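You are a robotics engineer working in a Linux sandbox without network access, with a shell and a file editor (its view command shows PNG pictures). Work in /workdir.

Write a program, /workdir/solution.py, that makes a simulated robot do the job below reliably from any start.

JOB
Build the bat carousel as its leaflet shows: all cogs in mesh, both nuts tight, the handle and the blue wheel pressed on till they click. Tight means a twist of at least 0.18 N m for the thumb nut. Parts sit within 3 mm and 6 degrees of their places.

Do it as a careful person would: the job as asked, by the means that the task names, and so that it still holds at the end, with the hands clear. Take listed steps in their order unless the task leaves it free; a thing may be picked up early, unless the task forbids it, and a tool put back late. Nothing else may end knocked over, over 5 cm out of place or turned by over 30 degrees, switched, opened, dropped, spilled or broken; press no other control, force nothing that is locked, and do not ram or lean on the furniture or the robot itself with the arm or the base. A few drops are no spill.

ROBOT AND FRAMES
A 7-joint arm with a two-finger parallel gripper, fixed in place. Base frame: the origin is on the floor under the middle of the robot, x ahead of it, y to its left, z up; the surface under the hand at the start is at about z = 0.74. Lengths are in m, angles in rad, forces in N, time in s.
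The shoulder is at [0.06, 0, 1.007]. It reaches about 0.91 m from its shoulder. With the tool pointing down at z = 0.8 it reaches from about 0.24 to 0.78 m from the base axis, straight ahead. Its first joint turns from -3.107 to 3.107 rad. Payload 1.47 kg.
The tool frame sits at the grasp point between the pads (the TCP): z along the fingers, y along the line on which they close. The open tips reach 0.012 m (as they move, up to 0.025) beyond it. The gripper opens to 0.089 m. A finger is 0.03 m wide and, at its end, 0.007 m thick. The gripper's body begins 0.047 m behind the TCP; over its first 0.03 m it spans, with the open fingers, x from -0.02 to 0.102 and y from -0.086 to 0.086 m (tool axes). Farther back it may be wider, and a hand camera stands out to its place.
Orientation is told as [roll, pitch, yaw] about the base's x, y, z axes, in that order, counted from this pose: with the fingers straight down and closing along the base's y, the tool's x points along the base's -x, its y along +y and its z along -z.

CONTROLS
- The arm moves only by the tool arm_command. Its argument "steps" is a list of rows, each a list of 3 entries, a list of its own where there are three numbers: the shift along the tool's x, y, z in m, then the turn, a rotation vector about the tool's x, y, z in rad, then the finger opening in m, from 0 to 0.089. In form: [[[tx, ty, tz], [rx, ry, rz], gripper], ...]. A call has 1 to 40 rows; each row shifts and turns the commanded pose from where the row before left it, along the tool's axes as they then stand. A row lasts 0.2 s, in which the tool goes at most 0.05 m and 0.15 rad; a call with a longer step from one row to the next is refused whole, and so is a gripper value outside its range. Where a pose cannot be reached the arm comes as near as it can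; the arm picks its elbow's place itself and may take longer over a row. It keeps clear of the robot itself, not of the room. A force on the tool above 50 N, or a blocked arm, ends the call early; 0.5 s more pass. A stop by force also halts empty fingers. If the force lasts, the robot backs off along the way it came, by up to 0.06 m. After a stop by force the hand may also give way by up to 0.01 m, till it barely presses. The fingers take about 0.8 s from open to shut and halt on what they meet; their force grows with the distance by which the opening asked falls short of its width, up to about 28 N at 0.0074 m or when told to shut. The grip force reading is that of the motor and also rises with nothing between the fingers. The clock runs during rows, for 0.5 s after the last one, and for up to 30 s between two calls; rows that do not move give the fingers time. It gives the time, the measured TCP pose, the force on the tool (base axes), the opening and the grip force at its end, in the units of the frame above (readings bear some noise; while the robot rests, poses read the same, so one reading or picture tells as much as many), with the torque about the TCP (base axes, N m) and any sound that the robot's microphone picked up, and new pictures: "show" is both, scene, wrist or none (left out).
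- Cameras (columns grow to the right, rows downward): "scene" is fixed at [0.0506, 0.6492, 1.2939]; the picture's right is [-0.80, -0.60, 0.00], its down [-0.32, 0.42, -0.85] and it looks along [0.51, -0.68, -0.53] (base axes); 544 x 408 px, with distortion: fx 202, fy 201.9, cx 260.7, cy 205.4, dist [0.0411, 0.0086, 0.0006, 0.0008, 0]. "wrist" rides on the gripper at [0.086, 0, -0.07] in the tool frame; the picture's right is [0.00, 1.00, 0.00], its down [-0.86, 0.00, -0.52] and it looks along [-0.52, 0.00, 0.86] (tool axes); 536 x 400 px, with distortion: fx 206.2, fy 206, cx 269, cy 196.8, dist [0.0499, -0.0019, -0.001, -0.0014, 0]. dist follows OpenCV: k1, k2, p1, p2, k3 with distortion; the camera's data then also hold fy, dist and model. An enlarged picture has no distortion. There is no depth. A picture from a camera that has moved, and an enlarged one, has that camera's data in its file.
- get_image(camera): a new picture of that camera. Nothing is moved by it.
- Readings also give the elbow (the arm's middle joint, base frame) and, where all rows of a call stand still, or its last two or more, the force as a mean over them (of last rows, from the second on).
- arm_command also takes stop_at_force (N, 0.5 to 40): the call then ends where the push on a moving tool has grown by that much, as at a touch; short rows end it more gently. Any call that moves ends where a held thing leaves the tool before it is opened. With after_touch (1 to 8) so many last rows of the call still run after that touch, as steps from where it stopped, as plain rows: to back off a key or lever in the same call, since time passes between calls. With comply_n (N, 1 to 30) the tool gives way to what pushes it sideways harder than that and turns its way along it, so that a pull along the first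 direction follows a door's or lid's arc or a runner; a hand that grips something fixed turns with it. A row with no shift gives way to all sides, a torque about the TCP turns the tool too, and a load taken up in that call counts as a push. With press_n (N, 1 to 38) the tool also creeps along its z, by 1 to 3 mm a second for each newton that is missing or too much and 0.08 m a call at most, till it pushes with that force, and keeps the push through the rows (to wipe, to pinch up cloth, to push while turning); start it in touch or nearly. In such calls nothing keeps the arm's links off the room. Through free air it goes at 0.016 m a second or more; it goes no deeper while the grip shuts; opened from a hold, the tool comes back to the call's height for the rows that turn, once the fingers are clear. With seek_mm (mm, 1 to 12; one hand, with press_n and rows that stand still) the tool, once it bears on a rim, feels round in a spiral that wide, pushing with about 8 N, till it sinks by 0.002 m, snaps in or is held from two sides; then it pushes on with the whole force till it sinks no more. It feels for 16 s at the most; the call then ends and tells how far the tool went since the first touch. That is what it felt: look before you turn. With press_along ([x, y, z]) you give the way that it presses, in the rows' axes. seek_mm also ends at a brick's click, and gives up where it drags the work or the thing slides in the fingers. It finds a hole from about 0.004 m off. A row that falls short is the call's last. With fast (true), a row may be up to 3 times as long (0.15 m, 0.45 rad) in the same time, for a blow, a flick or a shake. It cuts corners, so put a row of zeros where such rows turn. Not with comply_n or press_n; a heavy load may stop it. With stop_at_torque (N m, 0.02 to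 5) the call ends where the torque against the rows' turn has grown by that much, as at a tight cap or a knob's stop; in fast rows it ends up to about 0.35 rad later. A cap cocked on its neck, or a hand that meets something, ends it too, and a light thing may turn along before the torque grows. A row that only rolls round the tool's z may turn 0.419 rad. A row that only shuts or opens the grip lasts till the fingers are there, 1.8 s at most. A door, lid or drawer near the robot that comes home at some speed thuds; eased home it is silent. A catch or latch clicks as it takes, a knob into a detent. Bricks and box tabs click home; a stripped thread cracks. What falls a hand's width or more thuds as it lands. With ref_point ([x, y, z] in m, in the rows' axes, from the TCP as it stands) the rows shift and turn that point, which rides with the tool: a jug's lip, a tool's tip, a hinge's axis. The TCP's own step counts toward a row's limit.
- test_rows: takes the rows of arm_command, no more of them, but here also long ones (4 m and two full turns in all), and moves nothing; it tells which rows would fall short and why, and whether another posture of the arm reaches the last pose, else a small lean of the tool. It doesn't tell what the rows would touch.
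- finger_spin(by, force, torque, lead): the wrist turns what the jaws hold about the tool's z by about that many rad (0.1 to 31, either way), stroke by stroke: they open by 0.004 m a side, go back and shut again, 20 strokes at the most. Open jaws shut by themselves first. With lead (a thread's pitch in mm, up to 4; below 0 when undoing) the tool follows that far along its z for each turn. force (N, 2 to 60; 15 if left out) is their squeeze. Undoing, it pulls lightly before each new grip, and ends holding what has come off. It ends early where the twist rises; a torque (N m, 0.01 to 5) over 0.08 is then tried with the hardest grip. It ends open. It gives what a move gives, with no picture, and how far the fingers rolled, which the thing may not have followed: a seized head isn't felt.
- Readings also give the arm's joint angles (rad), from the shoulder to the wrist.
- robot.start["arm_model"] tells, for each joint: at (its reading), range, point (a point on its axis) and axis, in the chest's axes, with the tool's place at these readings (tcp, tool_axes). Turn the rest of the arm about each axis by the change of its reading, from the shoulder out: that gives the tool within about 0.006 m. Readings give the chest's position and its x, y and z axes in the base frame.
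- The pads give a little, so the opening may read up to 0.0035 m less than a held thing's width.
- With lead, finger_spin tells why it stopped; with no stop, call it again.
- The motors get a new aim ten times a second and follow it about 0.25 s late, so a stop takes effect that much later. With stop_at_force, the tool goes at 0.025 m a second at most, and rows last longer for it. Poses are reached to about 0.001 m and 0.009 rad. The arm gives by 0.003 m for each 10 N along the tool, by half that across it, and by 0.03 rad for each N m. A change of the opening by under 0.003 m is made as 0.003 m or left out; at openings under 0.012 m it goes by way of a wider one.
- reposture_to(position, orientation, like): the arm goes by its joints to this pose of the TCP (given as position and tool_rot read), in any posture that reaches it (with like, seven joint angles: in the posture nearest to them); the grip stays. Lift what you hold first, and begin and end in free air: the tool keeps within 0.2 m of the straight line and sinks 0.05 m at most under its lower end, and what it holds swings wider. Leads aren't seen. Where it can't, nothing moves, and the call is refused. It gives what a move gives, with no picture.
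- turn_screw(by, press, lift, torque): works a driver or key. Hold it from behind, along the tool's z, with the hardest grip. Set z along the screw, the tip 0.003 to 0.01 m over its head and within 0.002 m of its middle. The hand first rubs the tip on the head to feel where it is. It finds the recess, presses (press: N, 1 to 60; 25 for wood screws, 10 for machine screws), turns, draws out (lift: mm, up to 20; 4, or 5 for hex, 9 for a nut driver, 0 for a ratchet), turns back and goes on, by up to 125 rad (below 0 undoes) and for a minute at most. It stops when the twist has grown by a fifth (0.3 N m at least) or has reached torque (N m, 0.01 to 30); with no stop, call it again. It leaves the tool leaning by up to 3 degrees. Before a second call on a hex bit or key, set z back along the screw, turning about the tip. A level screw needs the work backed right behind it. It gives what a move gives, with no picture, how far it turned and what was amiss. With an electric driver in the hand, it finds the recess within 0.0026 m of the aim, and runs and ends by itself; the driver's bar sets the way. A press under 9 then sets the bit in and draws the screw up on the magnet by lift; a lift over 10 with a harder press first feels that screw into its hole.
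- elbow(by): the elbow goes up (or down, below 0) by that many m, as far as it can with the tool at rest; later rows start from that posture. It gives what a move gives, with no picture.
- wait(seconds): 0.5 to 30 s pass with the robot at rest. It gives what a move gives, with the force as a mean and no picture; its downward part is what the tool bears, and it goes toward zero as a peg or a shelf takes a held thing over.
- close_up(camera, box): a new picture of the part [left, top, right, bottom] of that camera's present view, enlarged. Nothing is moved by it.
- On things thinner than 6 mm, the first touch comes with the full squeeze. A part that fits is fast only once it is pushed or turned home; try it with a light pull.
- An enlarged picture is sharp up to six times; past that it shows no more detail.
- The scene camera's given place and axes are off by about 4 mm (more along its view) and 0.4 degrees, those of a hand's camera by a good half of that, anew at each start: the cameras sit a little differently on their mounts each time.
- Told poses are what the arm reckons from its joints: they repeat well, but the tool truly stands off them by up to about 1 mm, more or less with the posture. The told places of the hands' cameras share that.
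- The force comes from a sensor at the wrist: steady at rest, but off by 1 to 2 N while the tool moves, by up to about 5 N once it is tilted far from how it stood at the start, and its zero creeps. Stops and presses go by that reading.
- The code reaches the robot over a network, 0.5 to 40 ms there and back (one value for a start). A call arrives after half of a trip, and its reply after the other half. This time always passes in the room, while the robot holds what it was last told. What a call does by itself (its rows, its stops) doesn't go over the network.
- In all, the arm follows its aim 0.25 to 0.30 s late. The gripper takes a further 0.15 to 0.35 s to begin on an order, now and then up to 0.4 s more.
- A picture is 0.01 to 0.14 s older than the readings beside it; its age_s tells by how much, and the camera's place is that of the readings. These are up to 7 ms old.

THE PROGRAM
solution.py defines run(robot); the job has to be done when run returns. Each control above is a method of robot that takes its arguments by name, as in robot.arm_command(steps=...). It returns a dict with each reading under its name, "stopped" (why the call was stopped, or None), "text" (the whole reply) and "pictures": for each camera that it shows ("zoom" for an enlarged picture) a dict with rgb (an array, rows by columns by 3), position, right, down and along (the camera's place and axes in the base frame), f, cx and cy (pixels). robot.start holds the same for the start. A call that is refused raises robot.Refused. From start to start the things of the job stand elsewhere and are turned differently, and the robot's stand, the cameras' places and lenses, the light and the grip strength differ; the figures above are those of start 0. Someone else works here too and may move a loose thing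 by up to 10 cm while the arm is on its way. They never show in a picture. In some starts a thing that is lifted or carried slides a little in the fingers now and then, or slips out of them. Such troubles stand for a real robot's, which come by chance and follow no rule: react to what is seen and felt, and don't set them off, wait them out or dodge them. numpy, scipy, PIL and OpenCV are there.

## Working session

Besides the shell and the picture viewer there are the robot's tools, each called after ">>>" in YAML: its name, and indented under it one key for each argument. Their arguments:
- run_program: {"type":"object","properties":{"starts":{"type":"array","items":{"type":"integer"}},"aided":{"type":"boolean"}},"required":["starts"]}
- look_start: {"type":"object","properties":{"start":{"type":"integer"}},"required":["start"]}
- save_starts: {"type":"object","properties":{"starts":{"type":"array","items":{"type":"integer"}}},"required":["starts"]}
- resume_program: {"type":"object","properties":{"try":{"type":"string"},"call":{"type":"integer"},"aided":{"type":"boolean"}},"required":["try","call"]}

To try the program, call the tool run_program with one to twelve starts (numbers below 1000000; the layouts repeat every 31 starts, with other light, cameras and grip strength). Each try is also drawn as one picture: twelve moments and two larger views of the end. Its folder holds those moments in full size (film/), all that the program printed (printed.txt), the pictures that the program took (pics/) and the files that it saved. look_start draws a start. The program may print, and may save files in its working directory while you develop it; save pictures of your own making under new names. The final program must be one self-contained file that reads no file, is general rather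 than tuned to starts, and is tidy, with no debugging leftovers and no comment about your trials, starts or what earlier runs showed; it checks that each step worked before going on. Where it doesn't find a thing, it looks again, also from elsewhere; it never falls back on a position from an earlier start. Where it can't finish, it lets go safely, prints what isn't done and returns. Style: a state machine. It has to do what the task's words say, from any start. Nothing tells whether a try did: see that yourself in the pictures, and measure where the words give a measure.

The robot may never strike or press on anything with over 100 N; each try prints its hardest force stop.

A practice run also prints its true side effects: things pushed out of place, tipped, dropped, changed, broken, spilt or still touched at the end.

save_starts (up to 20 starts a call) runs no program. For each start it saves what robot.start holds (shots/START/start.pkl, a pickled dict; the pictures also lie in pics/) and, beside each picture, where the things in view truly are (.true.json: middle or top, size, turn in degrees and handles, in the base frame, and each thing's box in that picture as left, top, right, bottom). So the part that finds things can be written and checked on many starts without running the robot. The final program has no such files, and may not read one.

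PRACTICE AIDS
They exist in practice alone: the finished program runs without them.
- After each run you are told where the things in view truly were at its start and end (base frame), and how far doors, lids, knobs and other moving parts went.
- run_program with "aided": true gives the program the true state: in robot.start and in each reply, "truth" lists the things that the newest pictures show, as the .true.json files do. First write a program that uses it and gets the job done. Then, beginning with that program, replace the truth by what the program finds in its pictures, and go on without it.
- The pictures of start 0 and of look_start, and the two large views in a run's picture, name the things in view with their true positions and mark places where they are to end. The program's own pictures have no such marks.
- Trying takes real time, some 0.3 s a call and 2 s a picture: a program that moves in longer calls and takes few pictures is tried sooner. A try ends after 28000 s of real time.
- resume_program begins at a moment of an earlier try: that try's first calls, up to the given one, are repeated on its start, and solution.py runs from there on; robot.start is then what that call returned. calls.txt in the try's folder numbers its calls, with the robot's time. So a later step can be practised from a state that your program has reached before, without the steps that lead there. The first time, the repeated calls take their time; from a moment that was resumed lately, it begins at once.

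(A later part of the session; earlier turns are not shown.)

>>> run_program:
  starts: [124,128,135,140,143,145,146,148,151,152,153,154]
  aided: true

```text
start 124: the program ran to its end; ended at 2170 s after 983 calls; force stops 0; side effects: none; picture: runs/032_start124/film.png
truly, at the start (base frame, m): orange cog middle [0.683, 0.315, 0.776], turned 32.0 degrees; white cog middle [0.381, 0.181, 0.751], turned -121.0 degrees; green cog middle [0.497, 0.354, 0.751], turned -109.0 degrees; purple cog middle [0.74, -0.011, 0.779], turned 132.0 degrees; spacer pillar middle [0.738, 0.233, 0.761], turned -136.0 degrees; spacer pillar middle [0.714, 0.046, 0.761], turned 85.0 degrees; bridge bar middle [0.668, -0.03, 0.763], turned -90.0 degrees; flying bat middle [0.693, -0.19, 0.772], turned -90.0 degrees; flying bat middle [0.693, -0.256, 0.772], turned -90.0 degrees; thumb nut middle [0.483, -0.342, 0.756], turned -102.0 degrees; thumb nut middle [0.46, -0.215, 0.751], turned 88.0 degrees; winding handle middle [0.751, -0.173, 0.757], turned 3.0 degrees; bat wheel middle [0.564, -0.258, 0.768], turned -70.0 degrees; carousel plinth middle [0.543, -0.03, 0.782], turned -90.0 degrees; bat carousel board middle [0.618, -0.03, 0.75], turned -90.0 degrees
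truly, at the end (base frame, m): orange cog middle [0.542, 0.025, 0.802], turned 0.0 degrees; white cog middle [0.542, -0.014, 0.783], turned 175.0 degrees; green cog middle [0.543, -0.051, 0.783], turned 151.0 degrees; purple cog middle [0.543, -0.09, 0.802], turned 125.0 degrees; bridge bar middle [0.542, -0.033, 0.8], turned -89.0 degrees; flying bat middle [0.552, -0.071, 0.871], turned -25.0 degrees; flying bat middle [0.522, -0.092, 0.871], turned 96.0 degrees; flying bat middle [0.555, -0.108, 0.871], turned 35.0 degrees; thumb nut middle [0.541, 0.072, 0.811], turned -47.0 degrees; thumb nut middle [0.543, -0.138, 0.811], turned 87.0 degrees; winding handle middle [0.532, 0.025, 0.837], turned 0.0 degrees; bat wheel middle [0.543, -0.09, 0.841], turned -145.0 degrees; carousel plinth middle [0.542, -0.033, 0.782], turned -90.0 degrees; bat carousel board middle [0.617, -0.033, 0.75], turned -90.0 degrees; bat carousel leaflet middle [0.898, -0.032, 0.873], turned -90.0 degrees
put_on: the bat doesn't go onto its seat
put_on: the bat doesn't go onto its seat
The carousel is built.
parts 14 cpu 190

start 128: the program ran to its end; ended at 1275 s after 458 calls; force stops 0; side effects: none; picture: runs/032_start128/film.png
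truly, at the start (base frame, m): orange cog middle [0.636, 0.309, 0.779], turned -93.0 degrees; white cog middle [0.348, 0.117, 0.751], turned 106.0 degrees; green cog middle [0.414, 0.294, 0.751], turned -41.0 degrees; purple cog middle [0.755, -0.003, 0.779], turned -99.0 degrees; spacer pillar middle [0.688, 0.298, 0.761], turned 71.0 degrees; spacer pillar middle [0.746, 0.176, 0.761], turned -95.0 degrees; bridge bar middle [0.668, 0.02, 0.763], turned -90.0 degrees; flying bat middle [0.693, -0.14, 0.772], turned -90.0 degrees; flying bat middle [0.693, -0.206, 0.772], turned -90.0 degrees; flying bat middle [0.693, -0.272, 0.772], turned -90.0 degrees; thumb nut middle [0.458, 0.043, 0.749], turned -154.0 degrees; thumb nut middle [0.411, -0.05, 0.747], turned -128.0 degrees; winding handle middle [0.622, -0.193, 0.757], turned -127.0 degrees; bat wheel middle [0.789, -0.296, 0.759], turned -110.0 degrees; carousel plinth middle [0.543, 0.02, 0.782], turned -90.0 degrees; bat carousel board middle [0.618, 0.02, 0.75], turned -90.0 degrees
truly, at the end (base frame, m): orange cog middle [0.544, 0.078, 0.802], turned -88.0 degrees; white cog middle [0.543, 0.038, 0.783], turned 102.0 degrees; green cog middle [0.544, 0.002, 0.783], turned -160.0 degrees; purple cog middle [0.543, -0.037, 0.802], turned -145.0 degrees; spacer pillar middle [0.544, 0.125, 0.783], turned 117.0 degrees; spacer pillar middle [0.544, -0.085, 0.783], turned -164.0 degrees; bridge bar middle [0.544, 0.02, 0.8], turned -90.0 degrees; flying bat middle [0.547, -0.058, 0.871], turned 8.0 degrees; flying bat middle [0.56, -0.024, 0.871], turned -52.0 degrees; flying bat middle [0.524, -0.029, 0.871], turned 69.0 degrees; thumb nut middle [0.544, 0.125, 0.811], turned -169.0 degrees; thumb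 nut middle [0.543, -0.085, 0.811], turned -173.0 degrees; winding handle middle [0.543, 0.088, 0.837], turned -88.0 degrees; bat wheel middle [0.543, -0.037, 0.841], turned -52.0 degrees; carousel plinth middle [0.543, 0.02, 0.782], turned -90.0 degrees; bat carousel board middle [0.618, 0.02, 0.75], turned -90.0 degrees
The carousel is built.
parts 14 cpu 141

start 135: the program ran to its end; ended at 1181 s after 422 calls; force stops 0; side effects: none; picture: runs/032_start135/film.png
truly, at the start (base frame, m): orange cog middle [0.597, 0.417, 0.776], turned -163.0 degrees; white cog middle [0.34, 0.127, 0.751], turned 125.0 degrees; green cog middle [0.475, 0.345, 0.76], turned -179.0 degrees; purple cog middle [0.722, 0.028, 0.779], turned -140.0 degrees; spacer pillar middle [0.637, 0.335, 0.761], turned -173.0 degrees; spacer pillar middle [0.766, 0.281, 0.761], turned 3.0 degrees; bridge bar middle [0.668, 0.07, 0.763], turned -90.0 degrees; flying bat middle [0.693, -0.09, 0.772], turned -90.0 degrees; flying bat middle [0.693, -0.156, 0.772], turned -90.0 degrees; flying bat middle [0.693, -0.222, 0.772], turned -90.0 degrees; thumb nut middle [0.46, -0.243, 0.751], turned -139.0 degrees; thumb nut middle [0.44, -0.063, 0.747], turned 41.0 degrees; winding handle middle [0.597, -0.083, 0.757], turned -142.0 degrees; bat wheel middle [0.761, -0.247, 0.768], turned -150.0 degrees; carousel plinth middle [0.543, 0.07, 0.782], turned -90.0 degrees; bat carousel board middle [0.618, 0.07, 0.75], turned -90.0 degrees
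truly, at the end (base frame, m): orange cog middle [0.543, 0.127, 0.802], turned -180.0 degrees; white cog middle [0.543, 0.088, 0.783], turned 144.0 degrees; green cog middle [0.543, 0.052, 0.783], turned 141.0 degrees; purple cog middle [0.543, 0.012, 0.802], turned -133.0 degrees; spacer pillar middle [0.543, -0.035, 0.783], turned 127.0 degrees; bridge bar middle [0.543, 0.07, 0.8], turned -90.0 degrees; flying bat middle [0.549, 0.033, 0.871], turned -13.0 degrees; flying bat middle [0.559, -0.003, 0.871], turned 46.0 degrees; flying bat middle [0.523, 0.005, 0.871], turned -73.0 degrees; thumb nut middle [0.542, 0.175, 0.811], turned -163.0 degrees; thumb nut middle [0.543, -0.035, 0.811], turned 20.0 degrees; winding handle middle [0.533, 0.127, 0.837], turned 0.0 degrees; bat wheel middle [0.543, 0.012, 0.841], turned -134.0 degrees; carousel plinth middle [0.543, 0.07, 0.782], turned -90.0 degrees; bat carousel board middle [0.618, 0.07, 0.75], turned -90.0 degrees; bat carousel leaflet middle [0.888, 0.07, 0.873], turned -90.0 degrees
The carousel is built.
parts 14 cpu 137

start 140: the program ran to its end; ended at 1156 s after 417 calls; force stops 0; side effects: none; picture: runs/032_start140/film.png
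truly, at the start (base frame, m): orange cog middle [0.612, 0.376, 0.779], turned 105.0 degrees; white cog middle [0.4, 0.104, 0.751], turned 129.0 degrees; green cog middle [0.525, 0.417, 0.756], turned 118.0 degrees; purple cog middle [0.746, 0.229, 0.779], turned 151.0 degrees; spacer pillar middle [0.721, 0.333, 0.761], turned -89.0 degrees; spacer pillar middle [0.755, 0.13, 0.761], turned 151.0 degrees; bridge bar middle [0.668, 0.07, 0.763], turned -90.0 degrees; flying bat middle [0.693, -0.09, 0.772], turned -90.0 degrees; flying bat middle [0.693, -0.156, 0.772], turned -90.0 degrees; flying bat middle [0.693, -0.222, 0.772], turned -90.0 degrees; thumb nut middle [0.554, -0.103, 0.756], turned 151.0 degrees; thumb nut middle [0.388, 0.029, 0.747], turned -133.0 degrees; winding handle middle [0.747, -0.032, 0.757], turned -27.0 degrees; bat wheel middle [0.76, -0.253, 0.768], turned -137.0 degrees; carousel plinth middle [0.543, 0.07, 0.782], turned -90.0 degrees; bat carousel board middle [0.618, 0.07, 0.75], turned -90.0 degrees
truly, at the end (base frame, m): orange cog middle [0.544, 0.127, 0.802], turned 88.0 degrees; white cog middle [0.543, 0.088, 0.783], turned 144.0 degrees; green cog middle [0.543, 0.052, 0.783], turned 61.0 degrees; purple cog middle [0.543, 0.012, 0.802], turned 142.0 degrees; spacer pillar middle [0.544, -0.035, 0.783], turned -98.0 degrees; bridge bar middle [0.543, 0.07, 0.8], turned -90.0 degrees; flying bat middle [0.547, 0.033, 0.871], turned -8.0 degrees; flying bat middle [0.56, -0.001, 0.871], turned 53.0 degrees; flying bat middle [0.523, 0.004, 0.871], turned -68.0 degrees; thumb nut middle [0.543, 0.175, 0.811], turned -166.0 degrees; thumb nut middle [0.543, -0.035, 0.811], turned -154.0 degrees; winding handle middle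 [0.533, 0.128, 0.837], turned -2.0 degrees; bat wheel middle [0.543, 0.012, 0.841], turned -128.0 degrees; carousel plinth middle [0.543, 0.07, 0.782], turned -90.0 degrees; bat carousel board middle [0.618, 0.07, 0.75], turned -90.0 degrees; bat carousel leaflet middle [0.895, 0.055, 0.873], turned -90.0 degrees
The carousel is built.
parts 14 cpu 142

start 143: the program ran to its end; ended at 1212 s after 430 calls; force stops 0; side effects: none; picture: runs/032_start143/film.png
truly, at the start (base frame, m): orange cog middle [0.62, 0.397, 0.779], turned -111.0 degrees; white cog middle [0.469, 0.258, 0.76], turned -149.0 degrees; green cog middle [0.564, 0.486, 0.751], turned 122.0 degrees; purple cog middle [0.61, 0.282, 0.779], turned -61.0 degrees; spacer pillar middle [0.697, 0.356, 0.761], turned -150.0 degrees; spacer pillar middle [0.756, 0.208, 0.761], turned 60.0 degrees; bridge bar middle [0.668, 0.07, 0.763], turned -90.0 degrees; flying bat middle [0.693, -0.09, 0.772], turned -90.0 degrees; flying bat middle [0.693, -0.156, 0.772], turned -90.0 degrees; flying bat middle [0.693, -0.222, 0.772], turned -90.0 degrees; thumb nut middle [0.417, -0.112, 0.747], turned 136.0 degrees; thumb nut middle [0.457, -0.009, 0.749], turned 127.0 degrees; winding handle middle [0.618, -0.107, 0.757], turned 108.0 degrees; bat wheel middle [0.598, -0.21, 0.768], turned -90.0 degrees; carousel plinth middle [0.543, 0.07, 0.782], turned -90.0 degrees
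truly, at the end (base frame, m): orange cog middle [0.543, 0.128, 0.802], turned 179.0 degrees; white cog middle [0.543, 0.089, 0.783], turned -145.0 degrees; green cog middle [0.543, 0.052, 0.783], turned 67.0 degrees; purple cog middle [0.543, 0.013, 0.802], turned -80.0 degrees; spacer pillar middle [0.544, -0.034, 0.783], turned 38.0 degrees; bridge bar middle [0.543, 0.07, 0.8], turned -90.0 degrees; flying bat middle [0.546, -0.008, 0.871], turned 9.0 degrees; flying bat middle [0.56, 0.027, 0.871], turned -51.0 degrees; flying bat middle [0.523, 0.021, 0.871], turned 69.0 degrees; thumb nut middle [0.543, 0.176, 0.811], turned 162.0 degrees; thumb nut middle [0.543, -0.034, 0.811], turned 148.0 degrees; winding handle middle [0.533, 0.128, 0.837], turned -1.0 degrees; bat wheel middle [0.543, 0.013, 0.841], turned -171.0 degrees; carousel plinth middle [0.543, 0.071, 0.782], turned -90.0 degrees; bat carousel board middle [0.618, 0.07, 0.75], turned -90.0 degrees; bat carousel leaflet middle [0.892, 0.072, 0.873], turned -91.0 degrees
The carousel is built.
parts 14 cpu 137

start 145: the program ran to its end; ended at 1243 s after 460 calls; force stops 0; side effects: none; picture: runs/032_start145/film.png
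truly, at the start (base frame, m): orange cog middle [0.69, 0.386, 0.779], turned 161.0 degrees; white cog middle [0.429, 0.169, 0.751], turned -174.0 degrees; green cog middle [0.541, 0.381, 0.76], turned -146.0 degrees; purple cog middle [0.641, 0.227, 0.779], turned 174.0 degrees; spacer pillar middle [0.762, 0.313, 0.761], turned -134.0 degrees; spacer pillar middle [0.73, 0.233, 0.761], turned 141.0 degrees; bridge bar middle [0.668, 0.07, 0.763], turned -90.0 degrees; flying bat middle [0.693, -0.09, 0.772], turned -90.0 degrees; flying bat middle [0.693, -0.156, 0.772], turned -90.0 degrees; flying bat middle [0.693, -0.222, 0.772], turned -90.0 degrees; thumb nut middle [0.394, 0.058, 0.747], turned -12.0 degrees; thumb nut middle [0.521, -0.086, 0.756], turned -75.0 degrees; winding handle middle [0.711, -0.02, 0.757], turned -72.0 degrees; bat wheel middle [0.572, -0.178, 0.768], turned -18.0 degrees; carousel plinth middle [0.543, 0.07, 0.782], turned -90.0 degrees; tea towel middle [0.548, -0.403, 0.76], its own corners [[0.541, -0.535, 0.741], [0.607, -0.421, 0.742], [0.491, -0.298, 0.741], [0.521, -0.487, 0.759]], 23% lying open
truly, at the end (base frame, m): orange cog middle [0.544, 0.127, 0.802], turned 178.0 degrees; white cog middle [0.543, 0.088, 0.783], turned 143.0 degrees; green cog middle [0.544, 0.052, 0.783], turned -87.0 degrees; purple cog middle [0.544, 0.012, 0.802], turned 162.0 degrees; spacer pillar middle [0.544, -0.035, 0.783], turned 124.0 degrees; bridge bar middle [0.544, 0.07, 0.8], turned -90.0 degrees; flying bat middle [0.551, 0.033, 0.871], turned -18.0 degrees; flying bat middle [0.558, -0.004, 0.871], turned 42.0 degrees; flying bat middle [0.523, 0.008, 0.871], turned -78.0 degrees; thumb nut middle [0.544, -0.035, 0.811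], turned -33.0 degrees; thumb nut middle [0.544, 0.175, 0.811], turned 13.0 degrees; winding handle middle [0.534, 0.128, 0.837], turned -2.0 degrees; bat wheel middle [0.544, 0.012, 0.841], turned -18.0 degrees; carousel plinth middle [0.544, 0.07, 0.782], turned -90.0 degrees; bat carousel board middle [0.618, 0.07, 0.75], turned -90.0 degrees; bat carousel leaflet middle [0.881, 0.074, 0.873], turned -90.0 degrees
The carousel is built.
parts 14 cpu 145

start 146: the program ran to its end; ended at 717 s after 309 calls; force stops 0; side effects: none; picture: runs/032_start146/film.png
truly, at the start (base frame, m): orange cog middle [0.703, 0.466, 0.776], turned 145.0 degrees; white cog middle [0.472, 0.298, 0.76], turned 33.0 degrees; green cog middle [0.526, 0.444, 0.76], turned 152.0 degrees; purple cog middle [0.737, 0.179, 0.779], turned 142.0 degrees; spacer pillar middle [0.606, 0.472, 0.748], turned -4.0 degrees; spacer pillar middle [0.733, 0.259, 0.761], turned 127.0 degrees; bridge bar middle [0.668, 0.12, 0.763], turned -90.0 degrees; flying bat middle [0.693, -0.04, 0.772], turned -90.0 degrees; flying bat middle [0.693, -0.106, 0.772], turned -90.0 degrees; flying bat middle [0.693, -0.172, 0.772], turned -90.0 degrees; thumb nut middle [0.469, -0.099, 0.756], turned 58.0 degrees; thumb nut middle [0.527, -0.166, 0.756], turned -91.0 degrees; winding handle middle [0.732, 0.086, 0.757], turned -130.0 degrees; bat wheel middle [0.749, -0.18, 0.768], turned 24.0 degrees; tea towel middle [0.548, -0.353, 0.76], its own corners [[0.541, -0.485, 0.741], [0.607, -0.371, 0.742], [0.491, -0.248, 0.741], [0.52, -0.437, 0.759]], 23% lying open; carousel plinth middle [0.543, 0.12, 0.782], turned -90.0 degrees
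truly, at the end (base frame, m): orange cog middle [0.543, 0.178, 0.802], turned -180.0 degrees; white cog middle [0.543, 0.138, 0.783], turned 36.0 degrees; green cog middle [0.543, 0.101, 0.783], turned 117.0 degrees; purple cog middle [0.543, 0.062, 0.802], turned 103.0 degrees; spacer pillar middle [0.543, 0.225, 0.783], turned 113.0 degrees; spacer pillar middle [0.543, 0.014, 0.783], turned 91.0 degrees; bridge bar middle [0.668, 0.12, 0.763], turned -90.0 degrees; flying bat middle [0.693, -0.04, 0.772], turned -90.0 degrees; flying bat middle [0.693, -0.106, 0.772], turned -90.0 degrees; flying bat middle [0.693, -0.172, 0.772], turned -90.0 degrees; thumb nut middle [0.469, -0.099, 0.756], turned 58.0 degrees; thumb nut middle [0.527, -0.166, 0.756], turned -91.0 degrees; winding handle middle [0.732, 0.086, 0.757], turned -130.0 degrees; bat wheel middle [0.749, -0.18, 0.768], turned 24.0 degrees; tea towel middle [0.548, -0.353, 0.76], its own corners [[0.541, -0.485, 0.741], [0.607, -0.371, 0.742], [0.491, -0.248, 0.741], [0.52, -0.437, 0.759]], 23% lying open
pick: the fingers met something on their way to the spacer
pick: the arm was stopped on its way
find: the arm was stopped on its way
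find: the arm was stopped on its way
find: the arm was stopped on its way
find: the arm was stopped on its way
find: the arm was stopped on its way
find: the arm was stopped on its way
find: the arm was stopped on its way
find: the arm was stopped on its way
find: the arm was stopped on its way
find: the arm was stopped on its way
Not done: bridge, nut, nut, handle, wheel, bat, bat, bat
parts 6 cpu 117

start 148: the program ran to its end; ended at 1332 s after 485 calls; force stops 0; side effects: none; picture: runs/032_start148/film.png
truly, at the start (base frame, m): orange cog middle [0.632, 0.312, 0.777], turned -14.0 degrees; white cog middle [0.387, -0.041, 0.751], turned 47.0 degrees; green cog middle [0.515, 0.295, 0.76], turned 125.0 degrees; purple cog middle [0.721, 0.186, 0.779], turned -66.0 degrees; spacer pillar middle [0.787, 0.25, 0.748], turned 90.0 degrees; spacer pillar middle [0.753, -0.112, 0.761], turned 170.0 degrees; bridge bar middle [0.668, -0.03, 0.763], turned -90.0 degrees; flying bat middle [0.693, -0.19, 0.772], turned -90.0 degrees; flying bat middle [0.693, -0.256, 0.772], turned -90.0 degrees; flying bat middle [0.693, -0.322, 0.772], turned -90.0 degrees; thumb nut middle [0.439, 0.08, 0.747], turned 52.0 degrees; thumb nut middle [0.429, -0.199, 0.747], turned 73.0 degrees; winding handle middle [0.721, -0.033, 0.757], turned -22.0 degrees; bat wheel middle [0.791, -0.336, 0.759], turned 164.0 degrees
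truly, at the end (base frame, m): orange cog middle [0.543, 0.027, 0.802], turned 0.0 degrees; white cog middle [0.543, -0.013, 0.783], turned 72.0 degrees; green cog middle [0.543, -0.049, 0.783], turned 38.0 degrees; purple cog middle [0.543, -0.088, 0.802], turned -72.0 degrees; spacer pillar middle [0.543, -0.136, 0.783], turned -145.0 degrees; bridge bar middle [0.543, -0.03, 0.8], turned -90.0 degrees; flying bat middle [0.548, -0.067, 0.871], turned -11.0 degrees; flying bat middle [0.523, -0.095, 0.871], turned -71.0 degrees; flying bat middle [0.559, -0.102, 0.871], turned 49.0 degrees; thumb nut middle [0.543, -0.136, 0.811], turned 6.0 degrees; thumb nut middle [0.542, 0.074, 0.811], turned 113.0 degrees; winding handle middle [0.543, 0.037, 0.837], turned -90.0 degrees; bat wheel middle [0.543, -0.088, 0.841], turned 109.0 degrees; carousel plinth middle [0.543, -0.031, 0.782], turned -90.0 degrees; bat carousel board middle [0.618, -0.03, 0.75], turned -90.0 degrees; bat carousel leaflet middle [0.893, -0.018, 0.873], turned -91.0 degrees
truly, parts that move: door lever turns from 0 (shut) to 40 (open) degrees: -0 at the start, -0 to -0 on the way, -0 at the end
put_on: the arm was stopped on its way
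set_down: no free way for the arm
The carousel is built.
parts 14 cpu 144

start 151: the program ran to its end; ended at 1238 s after 429 calls; force stops 0; side effects: none; picture: runs/032_start151/film.png
truly, at the start (base frame, m): orange cog middle [0.76, 0.293, 0.779], turned 22.0 degrees; white cog middle [0.395, -0.047, 0.751], turned 50.0 degrees; green cog middle [0.482, 0.312, 0.757], turned 86.0 degrees; purple cog middle [0.751, 0.054, 0.779], turned -157.0 degrees; spacer pillar middle [0.621, 0.221, 0.761], turned -114.0 degrees; spacer pillar middle [0.752, -0.154, 0.761], turned 128.0 degrees; bridge bar middle [0.668, -0.03, 0.763], turned -90.0 degrees; flying bat middle [0.693, -0.19, 0.772], turned -90.0 degrees; flying bat middle [0.693, -0.256, 0.772], turned -90.0 degrees; flying bat middle [0.693, -0.322, 0.772], turned -90.0 degrees; thumb nut middle [0.359, -0.2, 0.747], turned -19.0 degrees; thumb nut middle [0.529, -0.319, 0.756], turned 119.0 degrees; winding handle middle [0.734, -0.039, 0.757], turned 173.0 degrees; bat wheel middle [0.598, -0.31, 0.768], turned -90.0 degrees; tea towel middle [0.548, -0.503, 0.76], its own corners [[0.542, -0.635, 0.741], [0.608, -0.521, 0.742], [0.491, -0.398, 0.741], [0.521, -0.587, 0.759]], 23% lying open
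truly, at the end (base frame, m): orange cog middle [0.544, 0.027, 0.802], turned 0.0 degrees; white cog middle [0.543, -0.012, 0.783], turned 68.0 degrees; green cog middle [0.544, -0.048, 0.783], turned -31.0 degrees; purple cog middle [0.543, -0.088, 0.802], turned 157.0 degrees; bridge bar middle [0.543, -0.03, 0.8], turned -90.0 degrees; flying bat middle [0.541, -0.066, 0.871], turned 7.0 degrees; flying bat middle [0.526, -0.101, 0.871], turned -55.0 degrees; flying bat middle [0.563, -0.096, 0.871], turned 67.0 degrees; thumb nut middle [0.544, -0.135, 0.811], turned -21.0 degrees; thumb nut middle [0.544, 0.075, 0.811], turned 163.0 degrees; winding handle middle [0.554, 0.027, 0.837], turned -180.0 degrees; bat wheel middle [0.543, -0.088, 0.841], turned -113.0 degrees; carousel plinth middle [0.544, -0.03, 0.782], turned -90.0 degrees; bat carousel board middle [0.618, -0.03, 0.75], turned -90.0 degrees; bat carousel leaflet middle [0.895, -0.028, 0.873], turned -92.0 degrees
The carousel is built.
parts 14 cpu 143

start 152: the program ran to its end; ended at 1213 s after 429 calls; force stops 0; side effects: none; picture: runs/032_start152/film.png
truly, at the start (base frame, m): orange cog middle [0.691, 0.247, 0.779], turned 81.0 degrees; white cog middle [0.397, -0.035, 0.751], turned 155.0 degrees; green cog middle [0.546, 0.315, 0.756], turned -107.0 degrees; purple cog middle [0.725, 0.037, 0.779], turned 161.0 degrees; spacer pillar middle [0.766, 0.257, 0.761], turned -46.0 degrees; spacer pillar middle [0.584, 0.178, 0.761], turned -164.0 degrees; bridge bar middle [0.668, -0.03, 0.763], turned -90.0 degrees; flying bat middle [0.693, -0.19, 0.772], turned -90.0 degrees; flying bat middle [0.693, -0.256, 0.772], turned -90.0 degrees; flying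 bat middle [0.693, -0.322, 0.772], turned -90.0 degrees; thumb nut middle [0.498, -0.245, 0.756], turned 43.0 degrees; thumb nut middle [0.495, -0.312, 0.756], turned -64.0 degrees; winding handle middle [0.614, -0.184, 0.757], turned -146.0 degrees; bat wheel middle [0.644, -0.309, 0.768], turned -79.0 degrees; tea towel middle [0.548, -0.503, 0.76], its own corners [[0.542, -0.635, 0.741], [0.608, -0.521, 0.742], [0.491, -0.398, 0.741], [0.521, -0.587, 0.759]], 23% lying open
truly, at the end (base frame, m): orange cog middle [0.543, 0.028, 0.802], turned 91.0 degrees; white cog middle [0.543, -0.012, 0.783], turned 108.0 degrees; green cog middle [0.543, -0.048, 0.783], turned 144.0 degrees; purple cog middle [0.543, -0.087, 0.802], turned 131.0 degrees; spacer pillar middle [0.543, 0.076, 0.783], turned -6.0 degrees; bridge bar middle [0.543, -0.029, 0.8], turned -90.0 degrees; flying bat middle [0.551, -0.067, 0.871], turned -19.0 degrees; flying bat middle [0.557, -0.103, 0.871], turned 41.0 degrees; flying bat middle [0.522, -0.091, 0.871], turned -79.0 degrees; thumb nut middle [0.543, -0.135, 0.811], turned 4.0 degrees; thumb nut middle [0.543, 0.075, 0.811], turned -18.0 degrees; winding handle middle [0.533, 0.028, 0.837], turned 1.0 degrees; bat wheel middle [0.543, -0.087, 0.841], turned -139.0 degrees; carousel plinth middle [0.543, -0.03, 0.782], turned -90.0 degrees; bat carousel board middle [0.618, -0.03, 0.75], turned -90.0 degrees; bat carousel leaflet middle [0.888, -0.03, 0.873], turned -90.0 degrees
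The carousel is built.
parts 14 cpu 143

start 153: the program ran to its end; ended at 1346 s after 479 calls; force stops 0; side effects: none; picture: runs/032_start153/film.png
truly, at the start (base frame, m): orange cog middle [0.716, 0.376, 0.779], turned 91.0 degrees; white cog middle [0.429, 0.195, 0.751], turned -49.0 degrees; green cog middle [0.521, 0.439, 0.76], turned 55.0 degrees; purple cog middle [0.695, 0.308, 0.779], turned -72.0 degrees; spacer pillar middle [0.632, 0.447, 0.761], turned 97.0 degrees; spacer pillar middle [0.715, 0.129, 0.761], turned 173.0 degrees; bridge bar middle [0.668, 0.12, 0.763], turned -90.0 degrees; flying bat middle [0.693, -0.04, 0.772], turned -90.0 degrees; flying bat middle [0.693, -0.106, 0.772], turned -90.0 degrees; flying bat middle [0.693, -0.172, 0.772], turned -90.0 degrees; thumb nut middle [0.417, 0.095, 0.747], turned -120.0 degrees; thumb nut middle [0.362, -0.101, 0.747], turned -70.0 degrees; winding handle middle [0.664, -0.081, 0.757], turned -169.0 degrees; bat wheel middle [0.574, -0.155, 0.768], turned 180.0 degrees; carousel plinth middle [0.543, 0.12, 0.782], turned -90.0 degrees; bat carousel board middle [0.618, 0.12, 0.75], turned -90.0 degrees
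truly, at the end (base frame, m): orange cog middle [0.544, 0.178, 0.802], turned 90.0 degrees; white cog middle [0.544, 0.138, 0.783], turned -36.0 degrees; green cog middle [0.544, 0.102, 0.783], turned 17.0 degrees; purple cog middle [0.544, 0.062, 0.802], turned -111.0 degrees; bridge bar middle [0.544, 0.12, 0.8], turned -90.0 degrees; flying bat middle [0.536, 0.042, 0.871], turned -21.0 degrees; flying bat middle [0.531, 0.079, 0.871], turned 39.0 degrees; flying bat middle [0.565, 0.066, 0.871], turned -81.0 degrees; thumb nut middle [0.544, 0.225, 0.811], turned 7.0 degrees; thumb nut middle [0.544, 0.015, 0.811], turned -58.0 degrees; winding handle middle [0.544, 0.188, 0.837], turned -91.0 degrees; bat wheel middle [0.544, 0.062, 0.841], turned 159.0 degrees; carousel plinth middle [0.544, 0.12, 0.782], turned -90.0 degrees; bat carousel board middle [0.618, 0.12, 0.75], turned -90.0 degrees; bat carousel leaflet middle [0.893, 0.2, 0.873], turned -91.0 degrees
put_on: the arm was stopped on its way
The carousel is built.
parts 14 cpu 148

start 154: the program ran to its end; ended at 1308 s after 469 calls; force stops 0; side effects: none; picture: runs/032_start154/film.png
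truly, at the start (base frame, m): orange cog middle [0.677, 0.316, 0.776], turned -86.0 degrees; white cog middle [0.338, 0.053, 0.751], turned 58.0 degrees; green cog middle [0.537, 0.283, 0.76], turned 145.0 degrees; purple cog middle [0.738, -0.117, 0.779], turned 73.0 degrees; spacer pillar middle [0.719, 0.194, 0.761], turned 5.0 degrees; spacer pillar middle [0.631, 0.09, 0.761], turned 158.0 degrees; bridge bar middle [0.668, -0.03, 0.763], turned -90.0 degrees; flying bat middle [0.693, -0.19, 0.772], turned -90.0 degrees; flying bat middle [0.693, -0.256, 0.772], turned -90.0 degrees; flying bat middle [0.693, -0.322, 0.772], turned -90.0 degrees; thumb nut middle [0.384, -0.05, 0.747], turned 2.0 degrees; thumb nut middle [0.331, -0.218, 0.747], turned -62.0 degrees; winding handle middle [0.727, -0.22, 0.757], turned -73.0 degrees; bat wheel middle [0.598, -0.31, 0.768], turned -90.0 degrees; carousel plinth middle [0.543, -0.03, 0.782], turned -90.0 degrees
truly, at the end (base frame, m): orange cog middle [0.543, 0.027, 0.802], turned 0.0 degrees; white cog middle [0.543, -0.012, 0.783], turned 71.0 degrees; green cog middle [0.543, -0.048, 0.783], turned 122.0 degrees; purple cog middle [0.543, -0.088, 0.802], turned 96.0 degrees; bridge bar middle [0.544, -0.03, 0.8], turned -90.0 degrees; flying bat middle [0.545, -0.109, 0.871], turned 5.0 degrees; flying bat middle [0.561, -0.075, 0.871], turned -54.0 degrees; flying bat middle [0.524, -0.079, 0.871], turned 67.0 degrees; thumb nut middle [0.543, -0.135, 0.811], turned -8.0 degrees; thumb nut middle [0.543, 0.075, 0.811], turned -23.0 degrees; winding handle middle [0.533, 0.027, 0.837], turned 0.0 degrees; bat wheel middle [0.543, -0.088, 0.841], turned -174.0 degrees; carousel plinth middle [0.543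, -0.03, 0.782], turned -90.0 degrees; bat carousel board middle [0.618, -0.03, 0.75], turned -90.0 degrees; bat carousel leaflet middle [0.885, 0.013, 0.873], turned -91.0 degrees
put_on: the arm was stopped on its way
The carousel is built.
parts 14 cpu 149
```

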